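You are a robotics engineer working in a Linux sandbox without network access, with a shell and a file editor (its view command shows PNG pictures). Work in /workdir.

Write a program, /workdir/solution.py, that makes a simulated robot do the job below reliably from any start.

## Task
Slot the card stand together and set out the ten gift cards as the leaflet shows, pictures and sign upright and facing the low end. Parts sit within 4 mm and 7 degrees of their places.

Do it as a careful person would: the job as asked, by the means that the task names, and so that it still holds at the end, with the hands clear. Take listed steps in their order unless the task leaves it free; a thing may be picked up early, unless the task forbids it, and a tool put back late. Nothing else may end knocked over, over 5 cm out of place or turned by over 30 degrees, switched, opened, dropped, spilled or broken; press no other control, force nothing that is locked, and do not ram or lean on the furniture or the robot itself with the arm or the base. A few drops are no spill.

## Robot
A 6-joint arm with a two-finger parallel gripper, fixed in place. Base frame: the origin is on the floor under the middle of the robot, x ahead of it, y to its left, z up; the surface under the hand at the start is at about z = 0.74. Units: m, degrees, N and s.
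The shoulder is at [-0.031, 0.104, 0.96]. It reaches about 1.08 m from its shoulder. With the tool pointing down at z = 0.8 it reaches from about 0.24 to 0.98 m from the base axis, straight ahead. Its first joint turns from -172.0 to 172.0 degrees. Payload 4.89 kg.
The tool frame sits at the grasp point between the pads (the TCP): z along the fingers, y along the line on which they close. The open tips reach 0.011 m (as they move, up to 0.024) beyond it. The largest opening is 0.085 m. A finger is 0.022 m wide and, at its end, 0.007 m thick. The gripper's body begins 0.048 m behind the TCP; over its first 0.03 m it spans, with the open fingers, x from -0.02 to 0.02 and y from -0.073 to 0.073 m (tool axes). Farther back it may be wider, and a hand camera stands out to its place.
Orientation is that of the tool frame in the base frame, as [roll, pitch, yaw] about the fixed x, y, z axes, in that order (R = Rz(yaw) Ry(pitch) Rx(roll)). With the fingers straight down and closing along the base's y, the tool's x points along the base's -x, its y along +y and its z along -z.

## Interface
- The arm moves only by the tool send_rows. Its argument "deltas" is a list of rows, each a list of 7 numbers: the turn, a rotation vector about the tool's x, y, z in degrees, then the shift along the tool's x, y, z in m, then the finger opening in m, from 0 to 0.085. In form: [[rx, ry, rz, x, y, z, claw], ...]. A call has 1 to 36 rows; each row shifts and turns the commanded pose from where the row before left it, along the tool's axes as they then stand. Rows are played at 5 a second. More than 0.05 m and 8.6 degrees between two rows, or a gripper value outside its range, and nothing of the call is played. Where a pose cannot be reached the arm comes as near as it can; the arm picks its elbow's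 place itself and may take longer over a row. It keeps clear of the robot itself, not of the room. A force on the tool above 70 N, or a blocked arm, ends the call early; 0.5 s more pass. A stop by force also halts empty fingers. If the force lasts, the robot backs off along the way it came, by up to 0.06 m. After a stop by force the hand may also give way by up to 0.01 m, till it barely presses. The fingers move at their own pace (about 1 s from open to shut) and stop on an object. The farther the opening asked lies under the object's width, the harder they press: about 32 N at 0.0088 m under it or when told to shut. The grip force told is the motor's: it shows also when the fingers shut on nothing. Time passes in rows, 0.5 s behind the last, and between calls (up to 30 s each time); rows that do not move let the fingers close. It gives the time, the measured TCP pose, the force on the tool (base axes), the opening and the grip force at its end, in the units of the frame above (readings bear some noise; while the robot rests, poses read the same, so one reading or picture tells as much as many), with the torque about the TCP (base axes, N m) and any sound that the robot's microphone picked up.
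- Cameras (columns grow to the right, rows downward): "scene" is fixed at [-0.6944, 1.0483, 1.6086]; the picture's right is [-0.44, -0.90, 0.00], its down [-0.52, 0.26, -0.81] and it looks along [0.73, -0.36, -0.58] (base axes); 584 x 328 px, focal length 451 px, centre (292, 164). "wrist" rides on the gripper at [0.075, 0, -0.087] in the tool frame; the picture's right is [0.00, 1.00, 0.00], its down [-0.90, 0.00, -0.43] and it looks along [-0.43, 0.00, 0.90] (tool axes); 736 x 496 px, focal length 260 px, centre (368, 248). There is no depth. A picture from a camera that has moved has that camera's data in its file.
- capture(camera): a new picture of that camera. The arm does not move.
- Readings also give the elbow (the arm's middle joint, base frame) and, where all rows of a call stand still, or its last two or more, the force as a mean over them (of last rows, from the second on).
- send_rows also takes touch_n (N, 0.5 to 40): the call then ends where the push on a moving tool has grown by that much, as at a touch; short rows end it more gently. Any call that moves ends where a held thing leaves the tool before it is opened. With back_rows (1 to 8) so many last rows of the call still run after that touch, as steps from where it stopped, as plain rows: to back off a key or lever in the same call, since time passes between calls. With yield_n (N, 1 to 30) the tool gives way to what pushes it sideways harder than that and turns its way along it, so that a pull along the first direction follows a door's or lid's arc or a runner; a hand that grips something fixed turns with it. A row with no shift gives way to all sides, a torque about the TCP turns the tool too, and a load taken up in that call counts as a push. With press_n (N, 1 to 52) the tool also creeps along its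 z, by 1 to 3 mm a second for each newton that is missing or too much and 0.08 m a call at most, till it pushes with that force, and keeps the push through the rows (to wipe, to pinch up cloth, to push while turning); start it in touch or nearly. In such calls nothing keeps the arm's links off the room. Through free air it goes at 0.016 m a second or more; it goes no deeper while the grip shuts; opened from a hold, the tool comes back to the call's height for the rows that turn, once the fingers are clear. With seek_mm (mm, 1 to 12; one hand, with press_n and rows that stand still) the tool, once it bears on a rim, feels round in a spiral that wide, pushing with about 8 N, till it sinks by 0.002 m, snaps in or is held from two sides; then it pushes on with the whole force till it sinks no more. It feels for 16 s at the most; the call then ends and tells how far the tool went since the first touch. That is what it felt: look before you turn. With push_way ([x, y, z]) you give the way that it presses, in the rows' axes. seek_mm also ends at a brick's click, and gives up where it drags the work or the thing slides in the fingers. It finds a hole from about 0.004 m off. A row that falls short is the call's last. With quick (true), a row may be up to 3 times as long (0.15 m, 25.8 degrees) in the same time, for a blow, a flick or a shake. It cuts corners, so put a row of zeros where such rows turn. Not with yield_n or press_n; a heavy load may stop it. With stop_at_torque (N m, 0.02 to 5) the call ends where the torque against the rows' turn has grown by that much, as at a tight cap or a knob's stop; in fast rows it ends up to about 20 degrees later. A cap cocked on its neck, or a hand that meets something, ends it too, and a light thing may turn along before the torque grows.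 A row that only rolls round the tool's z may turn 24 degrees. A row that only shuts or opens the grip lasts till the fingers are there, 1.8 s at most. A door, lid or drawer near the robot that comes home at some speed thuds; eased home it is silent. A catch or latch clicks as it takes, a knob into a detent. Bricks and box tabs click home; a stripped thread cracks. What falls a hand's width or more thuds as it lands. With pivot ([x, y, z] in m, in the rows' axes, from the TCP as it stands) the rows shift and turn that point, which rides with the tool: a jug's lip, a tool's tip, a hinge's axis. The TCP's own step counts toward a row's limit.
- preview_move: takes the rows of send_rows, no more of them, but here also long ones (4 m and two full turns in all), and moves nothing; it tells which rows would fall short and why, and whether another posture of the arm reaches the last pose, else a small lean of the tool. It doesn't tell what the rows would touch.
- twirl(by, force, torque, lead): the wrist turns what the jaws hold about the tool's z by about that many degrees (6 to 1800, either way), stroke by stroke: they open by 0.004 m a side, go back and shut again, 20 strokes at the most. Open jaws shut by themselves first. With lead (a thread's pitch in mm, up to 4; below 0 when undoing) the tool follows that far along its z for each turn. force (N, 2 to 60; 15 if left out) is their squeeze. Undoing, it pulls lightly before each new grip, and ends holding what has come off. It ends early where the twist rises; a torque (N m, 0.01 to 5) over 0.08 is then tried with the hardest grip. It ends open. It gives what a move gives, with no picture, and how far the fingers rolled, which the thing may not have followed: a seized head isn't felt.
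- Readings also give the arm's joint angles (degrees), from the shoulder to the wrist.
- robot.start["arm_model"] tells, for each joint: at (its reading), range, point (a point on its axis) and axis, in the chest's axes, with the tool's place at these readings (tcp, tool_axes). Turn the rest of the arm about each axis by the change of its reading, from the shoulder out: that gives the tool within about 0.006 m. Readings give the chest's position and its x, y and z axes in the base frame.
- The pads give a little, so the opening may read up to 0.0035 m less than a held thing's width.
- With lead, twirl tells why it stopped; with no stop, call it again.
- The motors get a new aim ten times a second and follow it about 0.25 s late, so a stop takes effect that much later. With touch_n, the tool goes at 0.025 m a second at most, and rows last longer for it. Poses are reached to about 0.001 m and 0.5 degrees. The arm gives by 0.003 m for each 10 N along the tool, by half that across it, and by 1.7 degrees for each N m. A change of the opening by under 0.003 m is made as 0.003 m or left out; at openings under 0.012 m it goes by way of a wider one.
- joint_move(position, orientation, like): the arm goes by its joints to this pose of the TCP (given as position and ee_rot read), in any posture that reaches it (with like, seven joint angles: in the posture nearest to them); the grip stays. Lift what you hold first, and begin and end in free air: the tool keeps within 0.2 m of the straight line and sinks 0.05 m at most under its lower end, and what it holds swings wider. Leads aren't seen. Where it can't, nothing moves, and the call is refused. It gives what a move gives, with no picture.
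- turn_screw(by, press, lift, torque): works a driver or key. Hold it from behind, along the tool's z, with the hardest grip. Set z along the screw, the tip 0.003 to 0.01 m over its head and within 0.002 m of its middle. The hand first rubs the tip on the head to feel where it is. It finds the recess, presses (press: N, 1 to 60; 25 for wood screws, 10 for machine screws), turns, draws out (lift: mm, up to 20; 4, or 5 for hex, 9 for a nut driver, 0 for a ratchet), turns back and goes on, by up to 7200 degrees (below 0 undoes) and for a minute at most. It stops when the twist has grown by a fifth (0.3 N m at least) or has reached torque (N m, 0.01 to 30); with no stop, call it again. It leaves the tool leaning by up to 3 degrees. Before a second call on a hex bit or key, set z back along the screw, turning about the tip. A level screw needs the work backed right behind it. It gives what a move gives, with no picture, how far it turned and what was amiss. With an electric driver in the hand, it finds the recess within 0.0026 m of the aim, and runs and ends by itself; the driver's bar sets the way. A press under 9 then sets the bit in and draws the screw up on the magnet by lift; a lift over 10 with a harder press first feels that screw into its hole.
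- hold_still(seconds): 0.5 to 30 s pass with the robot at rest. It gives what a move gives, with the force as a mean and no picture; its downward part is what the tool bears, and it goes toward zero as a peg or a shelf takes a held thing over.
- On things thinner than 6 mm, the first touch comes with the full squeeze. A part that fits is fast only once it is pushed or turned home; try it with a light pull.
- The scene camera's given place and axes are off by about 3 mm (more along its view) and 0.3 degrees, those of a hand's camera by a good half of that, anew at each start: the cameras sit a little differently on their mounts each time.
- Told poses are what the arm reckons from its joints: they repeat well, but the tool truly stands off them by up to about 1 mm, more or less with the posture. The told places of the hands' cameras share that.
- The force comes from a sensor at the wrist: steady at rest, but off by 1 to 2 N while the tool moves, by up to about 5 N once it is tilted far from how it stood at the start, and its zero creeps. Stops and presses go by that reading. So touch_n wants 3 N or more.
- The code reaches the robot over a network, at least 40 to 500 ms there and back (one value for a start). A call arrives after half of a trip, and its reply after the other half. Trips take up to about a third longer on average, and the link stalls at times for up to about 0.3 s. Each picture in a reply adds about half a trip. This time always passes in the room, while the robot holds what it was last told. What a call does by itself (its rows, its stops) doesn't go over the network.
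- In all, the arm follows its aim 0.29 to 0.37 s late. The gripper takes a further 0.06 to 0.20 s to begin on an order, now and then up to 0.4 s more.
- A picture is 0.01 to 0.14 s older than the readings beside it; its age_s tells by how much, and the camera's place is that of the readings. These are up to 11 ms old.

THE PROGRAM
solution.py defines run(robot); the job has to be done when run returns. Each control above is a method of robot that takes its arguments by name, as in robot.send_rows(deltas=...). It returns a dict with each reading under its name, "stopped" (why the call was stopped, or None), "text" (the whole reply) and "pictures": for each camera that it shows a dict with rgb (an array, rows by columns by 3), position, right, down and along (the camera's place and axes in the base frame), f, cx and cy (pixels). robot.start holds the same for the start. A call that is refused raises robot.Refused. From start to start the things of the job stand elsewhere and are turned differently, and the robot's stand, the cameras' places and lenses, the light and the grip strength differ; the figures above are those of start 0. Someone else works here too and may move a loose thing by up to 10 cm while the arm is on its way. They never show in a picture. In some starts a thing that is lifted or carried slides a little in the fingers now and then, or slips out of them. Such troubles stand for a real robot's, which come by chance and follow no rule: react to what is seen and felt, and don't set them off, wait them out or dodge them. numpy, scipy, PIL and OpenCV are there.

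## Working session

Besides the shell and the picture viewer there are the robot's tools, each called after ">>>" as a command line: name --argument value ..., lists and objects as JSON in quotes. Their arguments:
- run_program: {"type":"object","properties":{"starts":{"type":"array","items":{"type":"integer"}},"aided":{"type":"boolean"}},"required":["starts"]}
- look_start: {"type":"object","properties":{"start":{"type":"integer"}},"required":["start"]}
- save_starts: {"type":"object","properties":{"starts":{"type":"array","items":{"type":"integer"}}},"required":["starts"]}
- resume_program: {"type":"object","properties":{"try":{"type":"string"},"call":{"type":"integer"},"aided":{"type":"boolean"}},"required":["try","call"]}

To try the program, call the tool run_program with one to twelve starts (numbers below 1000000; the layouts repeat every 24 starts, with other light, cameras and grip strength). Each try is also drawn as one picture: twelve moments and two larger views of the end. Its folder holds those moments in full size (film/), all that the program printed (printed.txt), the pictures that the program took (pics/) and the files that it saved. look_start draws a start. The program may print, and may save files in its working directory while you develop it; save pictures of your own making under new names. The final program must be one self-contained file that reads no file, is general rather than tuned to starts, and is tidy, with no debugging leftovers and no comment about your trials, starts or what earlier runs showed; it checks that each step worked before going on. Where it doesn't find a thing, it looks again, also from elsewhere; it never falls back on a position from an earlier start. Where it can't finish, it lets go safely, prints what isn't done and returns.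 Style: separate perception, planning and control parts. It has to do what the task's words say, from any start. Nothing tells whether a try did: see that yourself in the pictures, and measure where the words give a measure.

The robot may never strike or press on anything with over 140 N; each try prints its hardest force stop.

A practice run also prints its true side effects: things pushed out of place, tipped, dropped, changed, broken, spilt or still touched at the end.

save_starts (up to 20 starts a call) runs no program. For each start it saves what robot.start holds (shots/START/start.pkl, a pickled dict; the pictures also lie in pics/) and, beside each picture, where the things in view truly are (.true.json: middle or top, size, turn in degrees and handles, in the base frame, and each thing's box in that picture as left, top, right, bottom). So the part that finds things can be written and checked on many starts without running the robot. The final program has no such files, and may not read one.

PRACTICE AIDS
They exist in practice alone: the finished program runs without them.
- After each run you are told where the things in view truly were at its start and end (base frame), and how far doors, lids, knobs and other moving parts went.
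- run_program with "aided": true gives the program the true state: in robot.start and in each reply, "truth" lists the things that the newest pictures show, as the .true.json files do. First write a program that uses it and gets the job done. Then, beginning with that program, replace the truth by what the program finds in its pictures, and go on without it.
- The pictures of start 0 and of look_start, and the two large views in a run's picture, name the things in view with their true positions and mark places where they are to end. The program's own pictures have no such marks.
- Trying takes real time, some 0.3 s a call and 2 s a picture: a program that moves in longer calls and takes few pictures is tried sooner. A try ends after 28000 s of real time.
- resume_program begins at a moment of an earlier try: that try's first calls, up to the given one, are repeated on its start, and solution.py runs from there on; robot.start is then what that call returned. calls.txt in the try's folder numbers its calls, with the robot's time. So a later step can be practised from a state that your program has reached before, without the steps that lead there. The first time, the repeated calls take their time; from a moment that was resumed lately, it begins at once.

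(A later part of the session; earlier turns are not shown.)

```bash
cd /workdir; cat src/m4_planning.py src/m5_control.py
```

```text
# ======================================================================================
# Planning: reach and paths
# ======================================================================================

class Setback(Exception):
    """A step did not go as planned."""


class Kinematics:
    """The arm's joints, from the model that the robot tells at the start."""

    def __init__(self, start):
        model, chest = start["arm_model"], np.array(start["chest position"]) * 1000
        used = [i for i, axis in enumerate(model["axis"]) if np.any(axis)]
        self.at, self.range = np.array(model["at"])[used], np.array(model["range"])[used]
        self.axes = [np.array(model["axis"][i]) / np.linalg.norm(model["axis"][i]) for i in used]
        self.points = np.array(model["point"])[used] * 1000 + chest
        axes = Rotation.from_euler("xyz", start["ee_rot"], degrees=True).as_matrix()
        self.tool = pose_of(axes, np.array(model["tcp"]) * 1000 + chest)

    def azimuth(self, pose):
        x, y = pose[:2, 3] - self.points[0, :2]
        return np.degrees(np.arctan2(y, x))

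    def roll(self, pose):
        """About what the last joint reads with the fingers pointing down at this pose."""
        return wrap(self.azimuth(pose) - 10 + 180 - heading(pose))

    def joints(self, target):
        """The joint angles that reach the target with the elbow up, or None."""
        angles = np.array([self.azimuth(target) - 10, 30, 80, 110, 90, self.roll(target)])
        for _ in range(30):
            pose, axes, points = np.eye(4), [], []
            for axis, point, angle in zip(self.axes, self.points, angles - self.at):
                axes.append(pose[:3, :3] @ axis)
                points.append(apply(pose, point))
                pose = pose @ shift(*point) @ turn(axis, angle) @ shift(*-point)
            pose = pose @ self.tool
            lever = 300.0
            spin = Rotation.from_matrix(target[:3, :3] @ pose[:3, :3].T).as_rotvec()
            error = np.r_[target[:3, 3] - pose[:3, 3], spin * lever]
            if np.linalg.norm(error) < 0.5:
                return angles
            jacobian = np.hstack([np.cross(axes, pose[:3, 3] - np.array(points)), np.array(axes) * lever]).T
            step = np.degrees(np.linalg.solve(jacobian.T @ jacobian + 100 * np.eye(6), jacobian.T @ error))
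            angles = angles + step * min(1.0, 20 / np.abs(step).max())
        return None

    def reaches(self, pose, bend=22.0):
        """Whether the pose is reached with a bent elbow and no joint near its end."""
        angles = self.joints(pose)
        return (angles is not None and angles[2] > bend
                and np.all(angles > self.range[:, 0] + 8) and np.all(angles < self.range[:, 1] - 8))

    def line(self, start, end, step, angle):
        """Poses along a straight line, turning the way round that the last joint allows."""
        swing = wrap(self.azimuth(end) - self.azimuth(start)) - (self.roll(end) - self.roll(start))
        if abs(wrap(heading(end) - heading(start))) < 20 and abs(swing) < 90:
            swing = 0.0
        rest = twist_of(inverse(start) @ turn(Z, -swing) @ end)[3:]
        travel = end[:3, 3] - start[:3, 3]
        count = max(np.linalg.norm(travel) / step, (abs(swing) + np.linalg.norm(rest)) / angle)
        count = max(1, int(np.ceil(count - 1e-6)))
        return [pose_of((turn(Z, swing * s) @ start @ twist(np.r_[0, 0, 0, rest * s]))[:3, :3],
                        start[:3, 3] + travel * s) for s in np.arange(1, count + 1) / count]


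class Skyline:
    """The height of the tallest thing near each place on the table."""

    CELL, REACH, MARGIN = 4.0, 900.0, 12.0

    def __init__(self, frame, solids):
        self.local = inverse(frame)
        size = int(2 * self.REACH / self.CELL)
        self.heights = np.full((size, size), TABLE_Z, np.float32)
        blocks = [apply(self.local @ pose, list(itertools.product(*block.T))) for pose, boxes in solids for block in boxes]
        for corners in sorted(blocks, key=lambda c: c[:, 2].max()):
            cv2.fillConvexPoly(self.heights, cv2.convexHull(self.cells(corners)), float(corners[:, 2].max()))
        self.heights = cv2.dilate(self.heights, np.ones((5, 5))) + self.MARGIN

    def cells(self, points):
        return np.clip((points[:, :2] + self.REACH) / self.CELL, 0, len(self.heights) - 1).astype(np.int32)

    def lift(self, tool, points):
        """How far the tool must rise for the points that ride on it to be clear."""
        points = apply(self.local @ tool, points)
        column, row = self.cells(points).T
        return max(0.0, (self.heights[row, column] - points[:, 2]).max())


def arch(heights):
    """The lowest concave curve over a row of heights."""
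    heights = np.array(heights, float)
    for _ in range(len(heights) ** 2):
        heights[1:-1] = np.maximum(heights[1:-1], (heights[:-2] + heights[2:]) / 2)
    return heights


def route(kinematics, skyline, start, goal, points):
    """The corners of a way that rises straight up, arches over everything and comes straight down."""
    line = [start, *kinematics.line(start, goal, 10.0, 2.5)]
    levels = np.array([pose[2, 3] for pose in line])
    lifts = arch(levels + [skyline.lift(pose, points) for pose in line]) - levels
    return [raised(pose, lift) for pose, lift in zip(line, lifts)]


@functools.lru_cache(maxsize=None)
def hand_points(opening):
    """Points all over the hand, in the tool's frame."""
    return skin([*gripper_solids(np.eye(4), opening), (np.eye(4), CAMERA_HOUSING)], 7.0)


def grasp_pose(x, z, opening, facing=0.0, lean=0.0):
    """The tool's pose in a part's frame with the finger tips at (x, z), closing along its y.

    facing 0 puts the camera toward the part's +x, 180 toward -x; lean tips the hand toward +x.
    """
    return shift(x, 0, z) @ turn(Y, lean) @ turn(Z, facing) @ FINGERS_DOWN @ shift(z=-tip_reach(opening))


def hand_pose(frame, x, y, z, facing=-90.0, tilt=0.0):
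    """The hand over a place; a tilt above zero turns the fingers toward the camera's side."""
    return frame @ shift(x, y, z) @ turn(Z, facing) @ FINGERS_DOWN @ turn(Y, tilt)


def raised(pose, height):
    return shift(z=height) @ pose


# ======================================================================================
# Planning: how each kind of part is handled
# ======================================================================================

def spiral(pitch_x, pitch_y, count):
    """Offsets around a place, the nearest first."""
    cells = sorted(itertools.product(range(-4, 5), repeat=2), key=lambda c: np.hypot(*c))
    return [(i * pitch_x, j * pitch_y) for i, j in cells[:count]]


class Part:
    """A piece of the kit.  Its origin lies where it is set in; the fingers close along its y."""

    width = PLATE               # between the pads
    gaps = (9.0, 5.0, 3.0)      # room left beside it for each finger, the most first
    release = 4.0               # how far each finger backs off to let go
    hover = 32.0                # height over the grasp from which it is looked at
    aside = 50.0                # ... and how far beside it, so that its face shows
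    rim = TAB_DEPTH             # height over its seat at which it begins to go in
    tilt = 0.0                  # it goes in with its top leaning toward the low end by this much
    hook = 0.0                  # ... and feels for its seat this far to the back and the front
    gives_way = False           # whether a touch merely tips it upright in its seat
    turns = (0,)                # turns about z after which it looks the same
    play = (0.7, 0.5, 0.3, 4.0, 0.3, 0.4)       # how freely it stands in a slot
    wobbles, reaches = grid_of_moves(rx=(7, 0.5), y=(0.5, 0.5)), (3, 2, 2)
    offsets = spiral(0.7, 0.7, 21)              # where to try when it does not go in

    def __init__(self, name, shape, pose, bearers=(), place=None):
        self.name, self.shape, self.pose, self.bearers, self.place = name, shape, pose, bearers, place
        self.done = False

    def solid(self):
        return self.seat() if self.done and self.gives_way else self.pose, self.shape.boxes

    def seat(self):
        bearer = self.bearers[0].pose
        return shift(*apply(bearer, self.place[:3, 3])) @ turn(Z, heading(bearer @ self.place))

    def entering(self, seat, x, y, z):
        """Its pose on the way in, at an offset from the seat."""
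        return seat @ shift(x, y, z) @ turn(X, self.tilt)

    def misplacement(self):
        return min((difference(self.seat(), self.pose @ turn(Z, angle)) for angle in self.turns),
                   key=lambda error: abs(error[5]))

    def is_seated(self):
        error = np.abs(self.misplacement())
        return np.all(error < self.tolerance)


class Side(Part):
    aside = 0.0
    tolerance = (2.0, 2.0, 1.5, 2.0, 1.2, 2.0)

    def grasps(self):
        return [grasp_pose(-3, 36, self.width, 180)]


class Rail(Part):
    """It goes in tilted: its front edge finds the steps' notches, and the hand clears the rail above."""

    width, gaps, release, hover, turns = RAIL_WIDTH, (7.0, 4.0, 2.0, 1.2), 2.5, 45.0, (0, 180)
    rim, tilt, hook, aside = NOTCH_DEPTH + RAIL_NOTCH, 8.0, 1.2, 0.0
    play = (2.0, 2.0, 0.5, 0.5, 0.3, 1.0)
    wobbles, reaches = [np.eye(4)], (5, 3, 2, 2)
    offsets = [(x, 0.0) for x in (0, 0, 0.5, -0.5, 1.0, -1.0, 0.25, -0.25, 0.75, -0.75, 1.5, -1.5, 2.0, -2.0)]
    tolerance = (3.0, 2.0, 1.9, 3.0, 0.6, 1.0)

    def seat(self):
        board, *sides = self.bearers
        notches = [apply(inverse(board.pose) @ side.pose, self.place) for side in sides]
        x, y, _ = np.mean(notches, axis=0)
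        return board.pose @ shift(x, y, self.place[2] + RAIL_HEIGHT - self.rim)

    def entering(self, seat, x, y, z):
        ceiling = RAIL_NOTCH - RAIL_HEIGHT
        rise = RAIL_WIDTH / 2 * np.sin(np.radians(self.tilt))
        return seat @ shift(x, y, z + ceiling + rise) @ turn(X, self.tilt) @ shift(z=-ceiling)

    def grasps(self):
        return [grasp_pose(x, -depth, self.width, facing) for x in (0, 20, -20, 40, -40, 60, -60, 80, -80)
                for depth in (12, 7, 5.5) for facing in (0, 180)]


class Card(Part):
    width, gaps, release, hover, rim, tilt = CARD_THICKNESS, (9.0, 6.0, 4.0), 4.0, 30.0, SLOT_DEPTH, -1.7
    offsets, gives_way = spiral(1.0, 1.3, 21), True
    tolerance = (2.5, 2.5, 2.5, 6.5, 2.5, 3.0)

    def grasps(self):
        return [grasp_pose(0, CARD_HEIGHT - depth, self.width, facing, lean) for lean in (0, 15, 25, 35, 45)
                for facing in (0, 180) for depth in (16, 12)]


class Topper(Part):
    rim, turns = SOCKET_DEPTH, (0, 180)
    play = (0.5, 0.5, 0.3, 4.0, 4.0, 4.0)
    wobbles = grid_of_moves(rx=(6, 1), ry=(6, 1))
    tolerance = (2.0, 2.0, 2.5, 6.0, 6.0, 6.5)

    def grasps(self):
        return [grasp_pose(0, 67, self.width, facing, lean) for lean in (0, 15, 25) for facing in (0, 180)]


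class Sign(Part):
    """It is held by one end with the hand leaning outward, clear of the cards behind its slot."""

    release, rim, tilt = 3.0, SIGN_DEPTH, 3.0
    tolerance = (2.0, 2.0, 2.0, 6.5, 1.2, 2.0)

    def grasps(self):
        return [grasp_pose(end * x, 24, self.width, facing if end > 0 else 180 - facing, end * lean)
                for x, lean in ((70, 50), (74, 55)) for facing in (180, 0) for end in (-1, 1)]


def plan_grasp(kinematics, part, start, seat, solids, margin):
    """The first grasp that is in reach and clear of all else, both at the part's start and at the seat.

    Returns the part's pose as it is to be taken, the tool's pose in that frame and the opening; or None.
    """
    def clear(pose, opening):
        return clearance(apply(pose, hand_points(opening)), solids) > margin

    def in_reach(pose):
        return kinematics.reaches(pose) and kinematics.reaches(raised(pose, 100), bend=14)

    for grasp in part.grasps():
        seated = part.entering(seat, 0, 0, 0) @ grasp
        if clear(seated, part.width) and clear(seated, part.width + 2 * part.release) and in_reach(seated):
            for angle, gap in itertools.product(part.turns, part.gaps):
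                pose, opening = start @ turn(Z, angle), part.width + 2 * gap
                if clear(pose @ grasp, opening) and in_reach(pose @ grasp):
                    return pose, grasp, opening
    return None


def plan_move(kinematics, part, solids, stopovers):
    """Where to take the part next and how: to its seat, or to a stopover where the grasp can be changed."""
    for margin in (1.5, 0.3):
        plan = plan_grasp(kinematics, part, part.pose, part.seat(), solids, margin)
        if plan:
            return None, *plan
        for stopover in stopovers:
            plan = plan_grasp(kinematics, part, part.pose, stopover, solids, margin)
            if plan and plan_grasp(kinematics, part, stopover, part.seat(), solids, margin + 1):
                return stopover, *plan
    raise Setback(f"there is no room to grip the {part.name}")


# ======================================================================================
# Control
# ======================================================================================

class Arm:
    """Absolute moves, the grip, forces and pictures, on top of the robot's relative rows."""

    def __init__(self, robot):
        self.robot, self.kinematics = robot, Kinematics(robot.start)
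        self.take_readings(robot.start)
        self.aim, self.claw = self.pose.copy(), min(self.opening, 85.0)
        self.mount_error, self.mounts = np.eye(4), []

    def take_readings(self, reply):
        axes = Rotation.from_euler("xyz", reply["ee_rot"], degrees=True).as_matrix()
        self.pose = pose_of(axes, np.array(reply["position"]) * 1000)
        self.force, self.torque = np.array(reply["wrist_force"], float), np.array(reply["torque"], float)
        self.opening, self.squeeze = reply["grip_width"] * 1000, reply["grip_force"]

    def play(self, poses, rest=0, **options):
        """Sends poses as rows, then rests for so many rows; returns why the arm stopped, if it did."""
        poses = [*poses, *[None] * rest]
        for first in range(0, len(poses), 36):
            rows = []
            for pose in poses[first:first + 36]:
                step = np.zeros(6) if pose is None else difference(self.aim, pose)
                step = np.r_[step[:3].round(1), step[3:].round(2)]
                self.aim = self.aim @ twist(step)
                rows.append([*step[3:].tolist(), *(step[:3] / 1000).round(4).tolist(), round(self.claw / 1000, 4)])
            reply = self.robot.send_rows(deltas=rows, **options)
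            self.take_readings(reply)
            if reply["stopped"]:
                self.aim = self.pose.copy()
                return reply["stopped"]
        return None

    def path(self, *targets, step=40.0, angle=8.0):
        """Straight lines through the targets, with a pause at each corner."""
        poses, start = [], self.aim
        for target in targets:
            poses += [start] * bool(poses) + self.kinematics.line(start, target, step, angle)
            start = target
        return poses

    def follow(self, poses, rest=2):
        """A move through free air; the aim is kept in step with where the tool really went."""
        stopped = self.play(poses, rest)
        if stopped:
            raise Setback(f"the arm was stopped: {stopped}")
        error = difference(self.aim, self.pose)
        astray = np.linalg.norm(error[:3]) > 2.0 or np.linalg.norm(error[3:]) > 0.8
        self.aim = self.aim @ twist(error * (1.0 if astray else 0.15))

    def move(self, *targets, step=40.0, angle=8.0, rest=2):
        self.follow(self.path(*targets, step=step, angle=angle), rest)

    def sweep(self, corners, goal):
        """Rises to the first corner, passes through all of them, and comes down to the goal."""
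        fine = [pose for a, b in zip(corners, corners[1:]) for pose in self.kinematics.line(a, b, 10.1, 2.6)]
        rise = self.kinematics.line(self.aim, corners[0], 30.0, 8.0)
        descent = self.kinematics.line(corners[-1], goal, 25.0, 8.0)
        self.follow([*rise, None, *fine[2::3], corners[-1], None, *descent])

    def push(self, *targets, step=2.0, limit=15.0):
        """A slow move that may meet something, and ends early if that takes more than limit newtons."""
        return self.play(self.path(*targets, step=step, angle=step), rest=3, touch_n=limit)

    def grip(self, opening):
        self.claw = float(opening)
        self.play([], rest=1)

    def view_of(self, picture):
        view = View(picture, opening=self.opening)
        self.mounts.append(twist_of(inverse(self.pose) @ view.camera))
        view.tool = view.camera @ inverse(twist(np.mean(self.mounts, axis=0)))
        view.camera = view.camera @ self.mount_error
        return view

    def look(self):
        return self.view_of(self.robot.capture(camera="wrist")["pictures"]["wrist"])

    def look_from_afar(self):
        return View(self.robot.capture(camera="scene")["pictures"]["scene"])
```

```bash
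cd /workdir; cat src/m6_job.py; cat dev/hooks.py dev/lg.py dev/resume.py
```

```text
# ======================================================================================
# The job
# ======================================================================================

class Builder:
    """Takes the parts one by one to their seats, looking before and after each step."""

    def __init__(self, robot):
        self.arm = Arm(robot)
        self.first_views = [View(robot.start["pictures"]["scene"]), self.arm.view_of(robot.start["pictures"]["wrist"])]
        self.kit, self.board, self.parts = None, None, []
        self.held, self.grip = None, None       # the part in the hand, and its pose in the tool's frame

    def solids(self, *without):
        known = [part for part in (self.board, *self.parts) if part.pose is not None and part not in without]
        return [(self.kit, TRAY.boxes), *(part.solid() for part in known)]

    def travel(self, goal):
        points = hand_points(self.arm.claw)
        if self.held:
            points = np.concatenate([points, skin([(self.grip, self.held.shape.boxes)], 7.0)])
        skyline = Skyline(self.kit, self.solids(self.held))
        self.arm.sweep(route(self.arm.kinematics, skyline, self.arm.aim, goal, points), goal)

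    def look_at(self, part, grasp):
        """A picture from over the grasp, shifted toward the robot so that a plate shows its face."""
        toward = -np.sign(part.pose[:3, 1] @ apply(self.kit, (0, 0, 0)) + 1e-9) if abs(self.kit[:3, 1] @ part.pose[:3, 1]) < 0.5 else -np.sign(self.kit[:3, 1] @ part.pose[:3, 1])
        self.travel(part.pose @ shift(0, toward * part.aside, part.hover) @ grasp)
        return self.arm.look()

    def look_from(self, *place):
        self.travel(hand_pose(self.kit, *place))
        return self.arm.look()

    def fit(self, part, views, spread, **options):
        return fit_shape(views, part.shape, part.pose, spread, self.solids(part), **options)

    # ---------------------------------------------------------------------------- taking stock

    def find_kit(self):
        self.kit, score = find_tray(self.first_views)
        self.board = Part("base", BOARD, self.kit)
        self.arm.claw = 85.0
        self.arm.move(hand_pose(self.kit, 0, -30, 260))
        views = [self.arm.look()]
        self.kit = self.board.pose = find_board(views[0], self.kit).pose
        for place in ((-30, 0, 150, 0, 0), (0, -10, 130, -90, 15), (0, 20, 160, -90, -12), (30, 0, 150, 180, 0)):
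            self.arm.move(hand_pose(self.kit, *place))
            views.append(self.arm.look())
        sides = [(self.kit @ holder, SIDE.boxes) for holder in SIDE_HOLDERS]
        fit, self.arm.mount_error = calibrate(views, self.kit, sides)
        self.kit = self.board.pose = fit.pose

    def list_parts(self):
        """The parts in the leaflet's order, each with its seat."""
        sides = [Side(f"{name} side", SIDE, self.kit @ holder, [self.board], shift(x, SIDE_Y) @ turn(Z, 90))
                 for name, holder, x in zip(("left", "right"), SIDE_HOLDERS, (-SIDE_X, SIDE_X))]
        rails, cards = [], []
        for (name, colours), (middle, height) in zip(LEAFLET, STEPS[::-1]):
            rails.append(Rail(name, RAILS[name], None, [self.board, *sides], (middle, 0, height)))
            cards += [Card(f"{colour} card", CARD, None, [rails[-1]], shift(x, 0, -SLOT_DEPTH))
                      for colour, x in zip(colours, slot_places(len(colours)))]
        toppers = [Topper(f"{name} butterfly", TOPPER, self.kit @ holder, [rails[0]], shift(x, 0, -SOCKET_DEPTH))
                   for name, holder, x in zip(("left", "right"), TOPPER_HOLDERS, (-SOCKET_X, SOCKET_X))]
        sign = Sign("sign", SIGN, self.kit @ SIGN_HOLDER, [self.board], shift(0, SIGN_Y, -SIGN_DEPTH))
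        self.parts = [*sides, *rails, *cards, *toppers, sign]

    def survey_cards(self):
        view = self.look_from(-285, -200, 200, -90, -15)
        poses = [self.kit @ holder for holder in CARD_HOLDERS]
        for i, pose in enumerate(poses):
            solids = self.solids() + [(other, CARD.boxes) for other in poses if other is not pose]
            leaning = search_shape(view, CARD, pose, grid_of_moves(rx=(5, 1)), solids)
            poses[i] = fit_shape([view], CARD, pose, Card.play, solids, start=leaning, reaches=(3, 2, 2)).pose
        names, mismatch = name_cards(view, poses, self.solids())
        note('cards', names, mismatch)
        for name, pose in zip(names, poses):
            next(part for part in self.parts if part.name == f"{name} card").pose = pose

    def survey_rails(self):
        loose = [part for part in self.parts if isinstance(part, Rail) and not part.done]
        for part in loose:
            part.pose = None
        for place in ((250, -30, 190), (60, -120, 200), (250, -60, 200, 0), (-60, -120, 220)):
            missing = {part.name: part for part in loose if part.pose is None}
            if not missing:
                break
            view = self.look_from(*place)
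            for name, pose in find_rails(view, self.kit, missing, self.solids()).items():
                missing[name].pose = pose

    def inspect(self, parts, *places):
        views = [self.look_from(*place) for place in places]
        for part in (self.board, *parts):
            fit = self.fit(part, views, (0.5, 0.5, 0.5, 0.05, 0.05, 0.1) if part is self.board else (1, 1, 2, 0.5 if isinstance(part, Rail) else 4, 1, 1))
            part.pose = fit.pose
            if part is not self.board:
                note('inspect', part.name, part.misplacement(), fit.support, part.is_seated())

    # ---------------------------------------------------------------------------- moving a part

    def locate(self, part, view, spread):
        upright = shift(*part.pose[:3, 3]) @ turn(Z, heading(part.pose))
        start = search_shape(view, part.shape, upright, part.wobbles, self.solids(part))
        fit = fit_shape([view], part.shape, upright, spread, self.solids(part), start=start, reaches=part.reaches)
        if fit.support < 0.5 and isinstance(part, Rail):
            raise Setback(f"the {part.name} is not where it was")
        part.pose = fit.pose

    def stopovers(self, part):
        """The empty card holders, if the part is a card."""
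        cards = [card.pose[:3, 3] for card in self.parts if isinstance(card, Card)]
        holders = [self.kit @ holder for holder in CARD_HOLDERS if isinstance(part, Card)]
        return [holder for holder in holders if np.linalg.norm(cards - holder[:3, 3], axis=1).min() > 40]

    def pick(self, part):
        arm = self.arm
        for _ in range(3):
            stopover, part.pose, grasp, arm.claw = plan_move(arm.kinematics, part, self.solids(part), self.stopovers(part))
            planned = part.pose @ grasp
            self.locate(part, self.look_at(part, grasp), part.play)
            if np.linalg.norm(difference(planned, part.pose @ grasp)[:3]) < 12:
                break
        if part.aside:
            self.travel(part.pose @ shift(z=part.hover) @ grasp)
        note('grasp', twist_of(grasp), arm.claw)
        if arm.push(part.pose @ shift(z=part.hover - 4) @ grasp, part.pose @ grasp, step=5, limit=6):
            arm.move(raised(arm.aim, part.hover), step=10)
            raise Setback(f"the fingers met something at the {part.name}")
        arm.grip(0)
        note('gripped', arm.opening, arm.squeeze, arm.force)
        if abs(arm.opening - part.width) > 1.5:
            raise Setback(f"the fingers did not close on the {part.name}")
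        off = difference(inverse(grasp), inverse(arm.pose) @ part.pose)
        self.held, self.grip = part, inverse(grasp) @ twist(off * (1, 0, 1, 0, 1, 0))
        arm.move(arm.aim @ self.grip @ shift(z=part.rim + 10) @ inverse(self.grip), step=5)
        self.check_grip(arm.look())
        return stopover

    def check_grip(self, view):
        """Measures anew how the held part sits between the fingers."""
        part = self.held
        part.pose = view.tool @ self.grip
        pivot = apply(inverse(self.grip), (0, 0, tip_reach(part.width) - 8))
        fit = self.fit(part, [view], (0.5, 0.4, 0.3, 0.3, 0.3, 0.3), pivot=pivot)
        if isinstance(part, (Side, Rail)):
            part.pose, self.grip = fit.pose, inverse(view.tool) @ fit.pose
        note_truth(self, part, view)

    def carry(self, part, seat):
        self.travel(part.entering(seat, 0, 0, part.rim + 10) @ inverse(self.grip))
        view = self.arm.look()
        self.check_grip(view)
        return view

    def check_seat(self, part, view):
        before = part.bearers[0].pose
        part.bearers[0].pose = self.fit(part.bearers[0], [view], (0.7, 0.7, 0.4, 0.1, 0.1, 0.1)).pose
        for side in part.bearers[1:]:
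            side.pose = part.bearers[0].pose @ inverse(before) @ side.pose
            side.pose = self.fit(side, [view], (0.2, 0.15, 0.1, 0.2, 0.03, 0.05)).pose

    def insert(self, part, seat):
        """Lowers the held part by short steps; where it is blocked, lifts it and tries a little aside."""
        arm = self.arm

        def at(x, y, z):
            return part.entering(seat, x, y, z) @ inverse(self.grip)

        def feel(*poses):
            arm.push(*poses)
            error = difference(part.entering(seat, 0, 0, 0), arm.pose @ self.grip)
            note(f'   feel {ncall()}', error, 'aim', difference(part.entering(seat, 0, 0, 0), arm.aim @ self.grip)[:3], 'F', seat[:3, :3].T @ (arm.force - unloaded), 'T', seat[:3, :3].T @ arm.torque)
            return error[2], (arm.force - unloaded)[2] > 2.5

        level, last = part.rim, (0, 0)
        arm.move(at(0, part.hook, level + 3), step=4, rest=3)
        unloaded = arm.force.copy()
        for x, y in part.offsets:
            depth = level - 2.5 - part.hook
            way = [at(*last, level + 2), at(x, y + part.hook, level + 2), at(x, y + part.hook, depth)]
            if part.hook:
                way += [at(x, y - part.hook, depth), at(x, y, depth - 1)]
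            height, pressed = feel(*way)
            while not pressed and depth > -6:
                depth -= 2.5
                height, pressed = feel(at(x, y, depth))
            level, last = height, (x, y)
            if level < (1.5 if isinstance(part, Rail) else 2.5):
                break
        arm.push(at(*last, level))
        return level

    def release(self, part, seat):
        arm = self.arm
        part.pose = arm.pose @ self.grip
        arm.grip(part.width + 2 * part.release)
        self.held = None
        arm.move(arm.aim @ self.grip @ shift(z=part.hover) @ inverse(self.grip), step=8)
        part.pose = seat
        view = self.look_at(part, inverse(self.grip)) if part.aside else arm.look()
        self.locate(part, view, (1, 1, 3, 0.5, 2, 0.5) if isinstance(part, Rail) else part.play)
        note('released', part.name, part.misplacement(), part.is_seated())
        note_truth(self, part, view)

    def set_in(self, part):
        for _ in range(4):
            note(f'== {part.name} call {ncall()}')
            try:
                if part.pose is None:
                    self.survey_rails()
                stopover = self.pick(part)
                seat = part.seat() if stopover is None else stopover
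                view = self.carry(part, seat)
                if stopover is None:
                    self.check_seat(part, view)
                    seat = part.seat()
                self.insert(part, seat)
                self.release(part, seat)
                if part.is_seated():
                    part.done = True
                    return
            except Setback as setback:
                print(setback)
                if self.held or not isinstance(part, Rail):
                    raise
                part.pose = None
        raise Setback(f"the {part.name} does not sit")

    def build(self):
        if self.kit is None:
            self.find_kit()
            self.list_parts()
            self.survey_cards()
            self.survey_rails()
        for part in self.parts:
            if part.done:
                continue
            checkpoint(self)
            self.set_in(part)
            if part is self.parts[1]:
                self.arm.claw = 85.0
                self.inspect(self.parts[:2], (-100, 70, 140), (100, 70, 140))
        self.arm.claw = 40.0
        self.inspect(self.parts, (0, -90, 250, -90, -25), (0, -10, 230, 90, 0))


def run(robot):
    builder = make_builder(robot)
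    try:
        builder.build()
    except Setback as setback:
        print("STOP", setback)
        builder.arm.look(); builder.arm.look_from_afar()


# ---- development hooks (not part of the final program) ----
import pickle as _pk, time as _time, base64 as _b64
np.set_printoptions(precision=2, suppress=True, linewidth=200)
_LOG = {'views': [], 'fits': [], 'calls': [], 'checkpoints': {}, 'truths': []}
_BASE = [0]
_OUT = open('notes.txt', 'w')
def note(*a): print(*a, file=_OUT, flush=True)
_print = print
def print(*a, **k):
    _print(*a, **k)
    if not k: _print('PRINT', *a, file=_OUT, flush=True)
def _shape_name(shape):
    for k, v in list(globals().items()):
        if v is shape: return k
    for k, v in RAILS.items():
        if v is shape: return k
    return '?'
_view_init = View.__init__
def _vi(self, picture, *a, **k):
    _view_init(self, picture, *a, **k)
    self.index = len(_LOG['views']); self.call = ncall(); self.truth = _LOG.get('truth'); _LOG['views'].append(self)
    cv2.imwrite(f'v{self.index:03d}.png', self.rgb[..., ::-1])
View.__init__ = _vi
_fit_shape = fit_shape
def fit_shape(views, shape, guess, spread, solids=(), **k):
    f = _fit_shape(views, shape, guess, spread, solids, **k)
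    _LOG['fits'].append(dict(views=[v.index for v in views], shape=_shape_name(shape), guess=guess, spread=spread, solids=list(solids), k=k, pose=f.pose, support=f.support))
    note(f"      fit#{len(_LOG['fits'])-1} {_shape_name(shape)} v{[v.index for v in views]} d={difference(guess, f.pose)} sup={f.support:.2f} {f.groups}")
    return f
class _Spy:
    def __init__(s, r): s.r = r; s.start = r.start; s.Refused = r.Refused
    def __getattr__(s, name):
        def call(**k):
            out = getattr(s.r, name)(**k)
            _LOG['calls'].append((name, k, {a: b for a, b in out.items() if a not in ('pictures', 'truth')}))
            heard = [l for l in out.get('text', '').split('\n') if 'sound' in l or 'heard' in l]
            if out.get('stopped') or heard: note('   CALL', ncall(), 'stopped:', out.get('stopped'), heard)
            if out.get('truth'): _LOG['truth'] = out['truth']
            return out
        return call
def ncall(): return _BASE[0] + len(_LOG['calls'])
def note_truth(b, part, view):
    t = _LOG.get('truth') or []
    key = {'side': 'side', 'card': part.name.split()[0], 'sign': 'sign'}.get(part.name.split()[-1], part.name)
    bx = part.shape.boxes; mid = apply(part.pose, (bx[:, 0].min(0) + bx[:, 1].max(0)) / 2)
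    for t in (t['things'] if isinstance(t, dict) else t):
        d = part.pose[:3, :3].T @ (np.array(t['centre']) * 1000 - mid)
        if key in t['name'] and (key != 'side' or np.linalg.norm(d) < 80):
            note('      truth-belief', d, 'yaw', round(float(wrap(t['yaw'] - heading(part.pose))), 1), 'tilt', t['tilt'], 'believed', round(float(np.degrees(np.arccos(min(1, part.pose[2, 2])))), 1))
def checkpoint(b):
    plain = lambda o: {k: v for k, v in o.__dict__.items() if k not in ('robot', 'kinematics', 'shape', 'bearers', 'place')}
    _LOG['checkpoints'][ncall()] = dict(kit=b.kit, arm=plain(b.arm), kin=b.arm.kinematics.__dict__, board=b.board.pose, parts=[plain(p) for p in b.parts], call=ncall())
    _LOG['checkpoints'][ncall()] = _pk.loads(_pk.dumps(_LOG['checkpoints'][ncall()]))
def make_builder(robot):
    if not globals().get('RESUME'): return Builder(robot)
    c = _pk.loads(_b64.b64decode(RESUME)); _BASE[0] = c['call']
    b = Builder.__new__(Builder); b.arm = Arm.__new__(Arm); b.arm.__dict__.update(c['arm']); b.arm.robot = robot
    b.arm.kinematics = Kinematics.__new__(Kinematics); b.arm.kinematics.__dict__.update(c['kin'])
    b.kit = c['kit']; b.board = Part('base', BOARD, c['board']); b.held = b.grip = None; b.list_parts()
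    for p, d in zip(b.parts, c['parts']): p.__dict__.update(d)
    return b
_run = run
def run(robot):
    t0 = _time.time()
    try: _run(_Spy(robot))
    finally:
        _LOG['views'] = [{k: v for k, v in view.__dict__.items() if k in ('camera', 'focal', 'centre', 'tool', 'opening', 'index', 'call', 'truth')} for view in _LOG['views']]
        _pk.dump(_LOG, open('log.pkl', 'wb'))
        print('calls', ncall(), 'views', len(_LOG['views']), 'real', round(_time.time() - t0))
"""helpers to load a run's log"""
import sys,glob,pickle; sys.path.insert(0,'/workdir/dev')
from core import *
np.set_printoptions(precision=2,suppress=True,linewidth=200)
def loadrun(n):
    D=glob.glob('/workdir/runs/%03d_%s'%(int(str(n).split('.')[0]),'start'+str(n).split('.')[1] if '.' in str(n) else '*'))[0]; L=pickle.load(open(D+'/log.pkl','rb'))
    class VS:
        def __getitem__(s,i):
            v=View.__new__(View); v.__dict__.update(L['views'][i]); v.rgb=cv2.imread(f'{D}/v{i:03d}.png')[...,::-1].copy(); v.white=white_of(v.rgb); return v
        def __len__(s): return len(L['views'])
    return L,VS()
def rectify(v,frame,ur,vr,s=8,grid=10,gain=1.3):
    "frame's x-z plane"
    U,V=np.meshgrid(np.arange(ur[0],ur[1],1/s),np.arange(vr[1],vr[0],-1/s))
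    q=v.project(apply(frame,np.stack([U,0*U,V],-1)))[0].astype(np.float32)
    im=cv2.convertScaleAbs(cv2.remap(v.rgb[...,::-1].copy(),q[...,0],q[...,1],cv2.INTER_CUBIC),alpha=gain); ov=im.copy()
    if grid:
        for a in range(int(np.ceil(ur[0]/grid))*grid,int(ur[1]),grid):
            x=int((a-ur[0])*s); cv2.line(ov,(x,0),(x,im.shape[0]),(255,255,0),1)
            for i in (im,ov): cv2.putText(i,str(a),(x+2,12),0,0.4,(0,0,255),1)
        for a in range(int(np.ceil(vr[0]/grid))*grid,int(vr[1]),grid):
            y=int((vr[1]-a)*s); cv2.line(ov,(0,y),(im.shape[1],y),(255,255,0),1)
            for i in (im,ov): cv2.putText(i,str(a),(2,y-2),0,0.4,(0,0,255),1)
    return cv2.addWeighted(im,0.7,ov,0.3,0)
def overlay(v,shape,pose,solids=(),s=3,pad=25,gain=1.3,size=None):
    m=EdgeMarks(v,shape,pose,solids).match(2)
    allp=v.project(apply(pose,np.r_[shape.start,shape.end]))[0]
    P=m.pixels if len(m.pixels)>3 else allp
    lo=np.clip(P.min(0)-pad,0,None).astype(int); hi=np.minimum(P.max(0)+pad,v.rgb.shape[1::-1]).astype(int)
    if size: s=min(size[0]/(hi-lo)[0],size[1]/(hi-lo)[1])
    im=cv2.convertScaleAbs(cv2.resize(v.rgb[lo[1]:hi[1],lo[0]:hi[0],::-1],None,fx=s,fy=s,interpolation=cv2.INTER_CUBIC),alpha=gain)
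    r=m.misfit(pose)
    for p,e in zip(m.pixels,r):
        cv2.circle(im,tuple(np.round(((p-lo+.5)*s-.5)*16).astype(int)),20,(0,255,0) if abs(e)<.9 else (0,0,255),-1,cv2.LINE_AA,4)
    if size:
        out=np.zeros((size[1],size[0],3),np.uint8); im=im[:size[1],:size[0]]; out[:im.shape[0],:im.shape[1]]=im; im=out
    return im
def save(ims,cols=99,name='a'):
    h=max(i.shape[0] for i in ims); 
    rows=[np.hstack([np.pad(i,((0,h-i.shape[0]),(0,2),(0,0))) for i in ims[k:k+cols]]) for k in range(0,len(ims),cols)]
    w=max(r.shape[1] for r in rows)
    cv2.imwrite(f'/workdir/view/{name}.png',np.vstack([np.pad(r,((0,2),(0,w-r.shape[1]),(0,0))) for r in rows]))
"""resume.py RUN CALL: builds a solution that goes on from that checkpoint"""
import sys,glob,pickle,base64,subprocess
n=sys.argv[1]; D=glob.glob('/workdir/runs/%03d_%s'%(int(n.split('.')[0]),'start'+n.split('.')[1] if '.' in n else '*'))[0]; L=pickle.load(open(D+'/log.pkl','rb'))
print(D,list(L['checkpoints']))
open('/workdir/dev/resume_state.py','w').write('\nRESUME = %r\n'%base64.b64encode(pickle.dumps(L['checkpoints'][int(sys.argv[2])])))
subprocess.run('./build.sh src/m6_job.py dev/hooks.py dev/resume_state.py '+' '.join(sys.argv[3:]),shell=True,cwd='/workdir')
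```

```bash
cd /workdir; cat dev/t_col.py dev/t_col2.py dev/t_drop.py dev/t_plan.py dev/tail_slips.py; ls runs; cat runs/016_start0/printed.txt | head -30
```

```text
from lg import *
import time
def render(view, solids, step=2):
    h,w=view.rgb.shape[:2]
    u,v=np.meshgrid(np.arange(0,w,step),np.arange(0,h,step))
    rays=np.stack([(u-view.centre[0])/view.focal,(v-view.centre[1])/view.focal,np.ones_like(u,float)],-1)
    depth=np.full(u.shape,np.inf); owner=np.full(u.shape,-1); k=0
    for pose,boxes in solids:
        local=inverse(pose)@view.camera
        for b in boxes:
            px,d=view.project(apply(pose,list(itertools.product(*b.T))))
            k+=1
            if d.max()<1: continue
            lo,hi=(np.clip(px.min(0)/step,0,None).astype(int),np.clip(px.max(0)/step+2,0,9999).astype(int)) if d.min()>1 else ((0,0),(w,h))
            win=np.s_[lo[1]:hi[1],lo[0]:hi[0]]
            r=rays[win]@local[:3,:3].T+1e-9
            n,f=(b[0]-local[:3,3])/r,(b[1]-local[:3,3])/r
            e,l=np.minimum(n,f).max(-1),np.maximum(n,f).min(-1)
            hit=(e<l)&(e>0)&(e<depth[win])
            depth[win][hit]=e[hit]; owner[win][hit]=k-1
    return depth,owner
if __name__=='__main__':
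  for run in ('17.2','17.9','17.4'):
    L,V=loadrun(run)
    for f in L['fits'][3::4]:
        v=V[f['views'][0]]; sh=globals().get(f['shape']) or RAILS[f['shape']]
        sol=f['solids']+[(f['pose'],sh.boxes)]+gripper_solids(v.tool,v.opening)
        t=time.time(); d,o=render(v,sol); t=time.time()-t
        im=v.rgb[::2,::2].astype(float)
        er=lambda m:cv2.erode(m.astype(np.uint8),np.ones((5,5)))>0
        mat=im[er(o==0)]; wood=im[er(o==len(TRAY.boxes))]
        med=lambda a:np.median(a,0) if len(a)>50 else np.full(3,np.nan)
        lc=lambda c:np.log(c[[0,2]]/c[1])
        print(run,v.index,'%.2f'%t,'white',v.white,lc(v.white),'mat',med(mat),lc(med(mat)),'board',med(wood),lc(med(wood)))
from t_col import *
import re,ast
from collections import defaultdict
data=defaultdict(list)
for s in (0,2,4,5,7,8,9):
    L,V=loadrun('17.%d'%s)
    names=[ast.literal_eval(re.search(r'(\[.*\])',l)[1]) for l in open(f'../runs/017_start{s}/notes.txt') if l.startswith('cards')][0]
    cf=[f for f in L['fits'] if f['shape']=='CARD'][:10]; kit=cf[0]['solids'][0][0]
    white=white_of(np.vstack([V[i].rgb for i in (2,3,4,5,6,7)])); 
    print(s,white,[V[i].white.round().tolist() for i in (1,2,7)])
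    sol=[(f['pose'],CARD.boxes) for f in cf]+[(kit,TRAY.boxes[:1]),(kit,TRAY.boxes[6:11]),(kit,BOARD.boxes)]+[(kit@h,SIDE.boxes) for h in SIDE_HOLDERS]
    lab=names+['mat']+['wood']*6+['side']*20
    for i in [2,5,7]+list(range(27,34)):
        v=V[i]
        if v.tool is None: continue
        d,o=render(v,sol+gripper_solids(v.tool,v.opening+2))
        im=cv2.GaussianBlur(v.rgb,(0,0),0.8)[::2,::2]/white
        for k in range(len(lab)):
            m=cv2.erode((o==k).astype(np.uint8),np.ones((3,3)))>0
            if m.sum()>30: c=im[m]; data[lab[k]].append(c[np.random.randint(len(c),size=150)])
pickle.dump(dict(data),open('/tmp/cols.pkl','wb'))
img=np.full((900,1500,3),255,np.uint8)
for k,c in data.items():
    c=np.concatenate(c); l=np.log(c+0.03); a,b,g=l[:,0]-l[:,1],l[:,2]-l[:,1],l.mean(1)
    print(k,np.median(c,0),'a',np.percentile(a,[10,50,90]),'b',np.percentile(b,[10,50,90]),'br',np.exp(np.percentile(g,[5,50,95])))
    col=tuple(int(x) for x in (np.array(COLOURS.get(k,{'mat':(0,.4,.3),'wood':(.8,.7,.5),'side':(.4,.2,0)}.get(k)))[::-1]*255))
    for x,y,z in zip(a[:4000],b[:4000],g):
        cv2.circle(img,(int(400+x*420),int(350-y*420)),1,col,-1)
        cv2.circle(img,(int(1150+x*300),int(100-z*280)),1,col,-1)
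cv2.imwrite('../view/a.png',img)
from lg import *
import re
for s in sys.argv[2:]:
    run=sys.argv[1]+'.'+s
    L,V=loadrun(run); D=glob.glob('/workdir/runs/%03d_start%s'%(int(sys.argv[1]),s))[0]
    kit=L['fits'][0]['pose']
    print('##',run)
    name=None; out=[]
    for l in open(D+'/notes.txt'):
        if l.startswith('=='): name=l[3:].split(' call')[0]; out.append('\n  '+name[:10].ljust(10))
        if 'truth-belief' in l:
            m=re.search(r'\[(.*)\] yaw (\S+) tilt (\S+) believed (\S+)',l); d=np.array(m[1].split(),float)
            out.append(' |%5.1f%5.1f%5.1f t%s/%.0f'%(*d,m[3],float(m[4])))
        if 'held thing left' in l and 'CALL' in l:
            k=int(l.split()[1])-1; n,a,o=L['calls'][k]
            prev=[c for c in L['calls'][:k] if 'position' in c[2]][-1][2]
            out.append(' DROP row %s from %s at %s %s'%(re.search(r'row (\d+)',l)[1],apply(inverse(kit),np.array(prev['position'])*1000).round(),apply(inverse(kit),np.array(o['position'])*1000).round(),'thud' if 'thud' in l else ''))
    print(''.join(out))
import sys; sys.path.insert(0,'/workdir/dev')
from lg import *
import json,time
exec(open('/workdir/src/m6_job.py').read())
def truekit(s):
    for t in json.load(open(f'/workdir/shots/{s}/pics/000_scene.true.json'))['things']:
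        if t['name']=='blue gift card': return shift(t['centre'][0]*1000,t['centre'][1]*1000,767)@turn(Z,t['yaw'])@shift(235.5,181.2,0)
names='blue green white red orange teal black purple pink yellow'.split()
for s in map(int,sys.argv[1:]):
    d=pickle.load(open(f'/workdir/shots/{s}/start.pkl','rb')); kin=Kinematics(d)
    b=Builder.__new__(Builder); b.kit=truekit(s); b.board=Part('base',BOARD,b.kit); b.list_parts()
    for p in b.parts:
        if isinstance(p,Card): p.pose=b.kit@CARD_HOLDERS[names.index(p.name.split()[0])]@turn(X,-4)
        if isinstance(p,Rail):
            t=[t for t in json.load(open(f'/workdir/shots/{s}/pics/000_scene.true.json'))['things'] if t['name']==p.name][0]
            p.pose=shift(*np.array(t['centre'])*1000)@shift(z=10)@turn(Z,t['yaw'])
    out=[]; t0=time.time()
    for p in b.parts:
        try:
            st,pose,g,o=plan_move(kin,p,b.solids(p),b.stopovers(p))
            tip=apply(g,(0,0,tip_reach(p.width))); lean=np.degrees(np.arctan2(-g[0,2],-g[2,2]))
            out.append(f"{p.name[:3]}:{tip[0]:.0f},{tip[2]:.0f},f{abs(heading(g)):.0f},l{lean:.0f},o{o:.0f}"+('' if st is None else ' RELAY'+str(difference(b.kit,st)[:2].round())))
        except Setback as e: out.append(p.name+' FAIL')
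        p.pose=p.seat()@turn(X,-3 if isinstance(p,Card) else 0)
    print(s,round(time.time()-t0,1),' '.join(out))
    print('   views',all([kin.reaches(hand_pose(b.kit,*a)) for a in ((-285,-200,200,-90,-15),(250,-30,190),(60,-120,200),(250,-60,200,0),(-60,-120,220),(0,-90,200,-90,-25),(-100,70,140),(-30,0,150,0,0),(0,-10,130,-90,15),(30,0,150,180,0))]))

def _build(self):
    self.find_kit(); self.list_parts(); self.survey_cards(); self.survey_rails()
    order = self.parts[:2] + self.parts[15:] + self.parts[5:11]
    for part in order:
        note(f'== {part.name} call {ncall()}')
        home = shift(*part.pose[:3, 3]) @ turn(Z, heading(part.pose))
        part.seat = lambda home=home: home
        part.aside = 75.0 if part.aside else 0.0
        try:
            self.pick(part)
            home = shift(*part.pose[:3, 3]) @ turn(Z, heading(part.pose)) @ shift(z=-part.rim - 10)
            away = self.kit @ shift(0, -40, 60) @ turn(Z, wrap(heading(home) - heading(self.kit)))
            self.travel(away @ inverse(self.grip))
            self.check_grip(self.arm.look())
            self.carry(part, home)
            part.offsets = part.offsets[:5]
            self.insert(part, home)
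            self.arm.grip(part.width + 8); self.held = None
            self.arm.move(self.arm.aim @ self.grip @ shift(z=part.hover) @ inverse(self.grip), step=8)
            part.pose = home
        except Setback as e:
            print(part.name, e); self.arm.look(); self.arm.look_from_afar(); self.held = None
            self.arm.move(raised(self.arm.aim, 40))
            part.pose = home
Builder.build = _build
_cg = Builder.check_grip
def _cg2(self, view):
    g = self.grip; _cg(self, view); self.grip = g
Builder.check_grip = _cg2
002_start1
004_start0
005_start0
006_start6
007_start6
008_start6
009_start6
010_start6
011_start6
012_start6
013_start6
014_start6
015_start6
016_start0
016_start1
016_start2
016_start3
017_start0
017_start1
017_start2
017_start4
017_start5
017_start7
017_start8
017_start9
the fingers met something at the three slot rail
calls 130 views 36 real 439
Traceback (most recent call last):
  File "solution.py", line 1294, in run
    try: _run(_Spy(robot))
         ~~~~^^^^^^^^^^^^^
  File "solution.py", line 1224, in run
    builder.build()
    ~~~~~~~~~~~~~^^
  File "solution.py", line 1213, in build
    self.set_in(part)
    ~~~~~~~~~~~^^^^^^
  File "solution.py", line 1185, in set_in
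    stopover = self.pick(part)
  File "solution.py", line 1092, in pick
    stopover, part.pose, grasp, arm.claw = plan_move(arm.kinematics, part, self.solids(part), self.stopovers(part))
                                           ~~~~~~~~~^^^^^^^^^^^^^^^^^^^^^^^^^^^^^^^^^^^^^^^^^^^^^^^^^^^^^^^^^^^^^^^
  File "solution.py", line 879, in plan_move
    plan = plan_grasp(kinematics, part, part.pose, part.seat(), solids, margin)
  File "solution.py", line 870, in plan_grasp
    pose, opening = start @ turn(Z, angle), part.width + 2 * gap
                    ~~~~~~^~~~~~~~~~~~~~~~
ValueError: matmul: Input operand 0 does not have enough dimensions (has 0, gufunc core with signature (n?,k),(k,m?)->(n?,m?) requires 1)
```

View /workdir/start0/pics/000_scene.png

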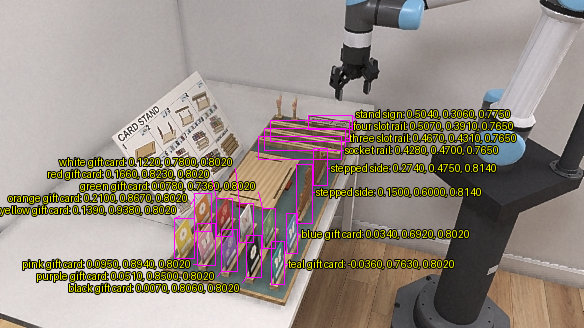

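```bash
cd /workdir; for s in 0 1 2 3; do echo "#### $s"; grep -v "fit#\|feel" runs/016_start$s/notes.txt | cut -c1-200 | tail -22; done; ls runs/016_start0 | head -20
```

```text
#### 0
released socket rail [ 0.36 -0.36 -0.17 -0.27  0.23 -0.01] True
      truth-belief [-0.88 -0.93 -0.31] yaw 179.9 tilt 0 believed 0.3
== four slot rail call 69
grasp [  0.     0.    16.83 180.     0.     0.  ] 38.0
gripped 23.900000000000002 31.6 [ 0.2 -0.9  0.3]
      truth-belief [-0.96  1.12  0.09] yaw -0.0 tilt 0 believed 0.3
      truth-belief [-0.87 -0.69 -0.59] yaw 0.1 tilt 8 believed 8.0
released four slot rail [ 0.29 -1.24  0.02 -0.15  0.07  0.12] True
      truth-belief [-0.12 -0.64 -0.01] yaw -0.2 tilt 0 believed 0.1
== three slot rail call 90
grasp [  0.     0.    16.83 180.     0.     0.  ] 38.0
gripped 23.900000000000002 31.4 [-0.7 -0.6  3.7]
      truth-belief [ 0.19 -0.96 -0.74] yaw 179.9 tilt 0 believed 0.1
      truth-belief [-0.18 -0.92 -1.86] yaw 179.8 tilt 8 believed 8.3
released three slot rail [-0.47 -3.17  3.66  0.29 -0.09  0.09] False
      truth-belief [-0.62  1.56 -0.29] yaw 179.8 tilt 15 believed 0.4
== three slot rail call 118
grasp [ 80.     0.    18.33 180.     0.     0.  ] 38.0
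   CALL 121 stopped: stopped in row 13: the force on the tool changed by as much as was asked; the commanded pose now lies on the row's line, as far along as the tool got []
PRINT the fingers met something at the three slot rail
== three slot rail call 122
PRINT calls 130 views 36 real 439
#### 1
== socket rail call 127
grasp [  0.     0.    11.83 180.     0.     0.  ] 38.0
gripped 24.1 19.5 [ 0.   0.1 -0.1]
      truth-belief [-0.92 -0.52 -0.61] yaw 179.7 tilt 2 believed 1.3
      truth-belief [-0.22  0.1  -0.01] yaw -179.9 tilt 8 believed 7.8
released socket rail [ 0.13  1.55 -0.01 -0.01  0.04 -0.08] True
      truth-belief [-0.71 -0.05  0.37] yaw -179.8 tilt 0 believed 0.2
== four slot rail call 146
grasp [  0.     0.    16.83 180.     0.     0.  ] 38.0
gripped 24.1 19.5 [0.2 0.2 0.2]
      truth-belief [-0.33  0.85  0.73] yaw -0.1 tilt 0 believed 0.2
      truth-belief [-0.85 -0.36  0.86] yaw 0.2 tilt 8 believed 7.9
released four slot rail [-0.18 -0.56 -0.15 -0.12  0.22  0.02] True
      truth-belief [-0.85  0.1   0.92] yaw 0.1 tilt 0 believed 0.0
== three slot rail call 169
grasp [  0.     0.    18.33 180.     0.     0.  ] 38.0
gripped 24.1 19.9 [-0.5  0.   0.4]
      truth-belief [-0.18  1.14 -0.06] yaw 0.1 tilt 0 believed 0.4
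   CALL 177 stopped: stopped in row 12: the held thing left the tool; the commanded pose is now the measured one ['heard: thud']
PRINT the arm was stopped: stopped in row 12: the held thing left the tool; the commanded pose is now the measured one
PRINT STOP the arm was stopped: stopped in row 12: the held thing left the tool; the commanded pose is now the measured one
PRINT calls 179 views 39 real 817
#### 2
gripped 5.8999999999999995 27.8 [-0.1  0.7  0.5]
      truth-belief [ 0.35  0.42 -0.89] yaw -90.2 tilt 0 believed 0.4
      truth-belief [0.86 0.92 0.08] yaw -89.6 tilt 0 believed 0.3
released left side [-0.28  0.17  0.3  -0.03  0.03 -0.09] True
      truth-belief [ 0.87 -0.53  0.24] yaw -89.8 tilt 0 believed 0.0
== right side call 31
grasp [ -3.    -0.    60.15   0.   180.     0.  ] 24.0
gripped 5.8999999999999995 27.9 [-0.7  0.8  0.8]
      truth-belief [ 0.06 -0.61 -0.11] yaw -89.8 tilt 0 believed 0.6
      truth-belief [ 1.27 -0.14 -0.06] yaw -90.4 tilt 1 believed 0.4
released right side [-0.35 -0.2   0.32 -0.11 -0.07 -0.59] True
      truth-belief [0.93 0.12 0.04] yaw -89.3 tilt 0 believed 0.1
inspect left side [ 0.29 -0.05  0.19  0.04 -0.17  0.06] 0.6923076923076923 True
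inspect right side [-0.3  -0.08 -0.12 -0.16  0.16 -0.61] 0.7 True
== socket rail call 52
grasp [  0.     0.    11.83 180.     0.     0.  ] 38.0
gripped 23.900000000000002 28.3 [0.  1.  0.7]
      truth-belief [-0.78 -0.84  0.15] yaw -179.7 tilt 0 believed 0.3
   CALL 59 stopped: stopped in row 8: the held thing left the tool; the commanded pose is now the measured one []
PRINT the arm was stopped: stopped in row 8: the held thing left the tool; the commanded pose is now the measured one
PRINT STOP the arm was stopped: stopped in row 8: the held thing left the tool; the commanded pose is now the measured one
PRINT calls 61 views 23 real 124
#### 3
released purple card [-0.03  0.19  0.23 -2.34 -0.01  0.22] True
      truth-belief [ 1.18 -0.11  0.84] yaw -0.3 tilt 2 believed 2.3
== orange card call 216
grasp [  13.78   -0.     92.69   -0.   -145.     -0.  ] 20.2
gripped 2.1 33.0 [-0.3  0.6  0.3]
      truth-belief [1.84 0.61 0.89] yaw -0.1 tilt 6 believed 6.0
      truth-belief [1.56 0.09 0.69] yaw -0.0 tilt 2 believed 2.1
released orange card [-268.75 -193.38  -65.3    -3.31   -0.07   -0.13] False
      truth-belief [1.2  0.72 0.52] yaw 0.0 tilt 3 believed 3.3
== orange card call 241
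grasp [  0.     0.   101.03 180.     0.     0.  ] 20.2
gripped 2.1 33.2 [-0.7  0.1  0. ]
      truth-belief [0.04 0.27 0.67] yaw -0.3 tilt 3 believed 3.4
      truth-belief [0.22 0.54 0.67] yaw -0.2 tilt 2 believed 1.8
released orange card [-0.21  0.29  0.16 -2.34 -0.13  0.15] True
      truth-belief [ 0.43 -0.12  0.95] yaw -0.2 tilt 2 believed 2.3
== teal card call 262
grasp [  0.     0.   101.03 180.     0.     0.  ] 20.2
   CALL 270 stopped: stopped in row 10: the force on the tool changed by as much as was asked; the commanded pose now lies on the row's line, as far along as the tool got []
PRINT the fingers met something at the teal card
PRINT STOP the fingers met something at the teal card
PRINT calls 273 views 66 real 653
calls.txt
film
film.png
log.pkl
notes.txt
pics
printed.txt
solution.py
v000.png
v001.png
v002.png
v003.png
v004.png
v005.png
v006.png
v007.png
v008.png
v009.png
v010.png
v011.png
```

```bash
cd /workdir; python3 - <<'E'
import cv2,numpy as np
ims=[cv2.imread(f'runs/016_start0/v{i:03d}.png') for i in (2,7,8,9)]
cv2.imwrite('view/a.png',np.vstack([np.hstack(ims[:2]),np.hstack(ims[2:])]))
E
```

```text
(no output)
```

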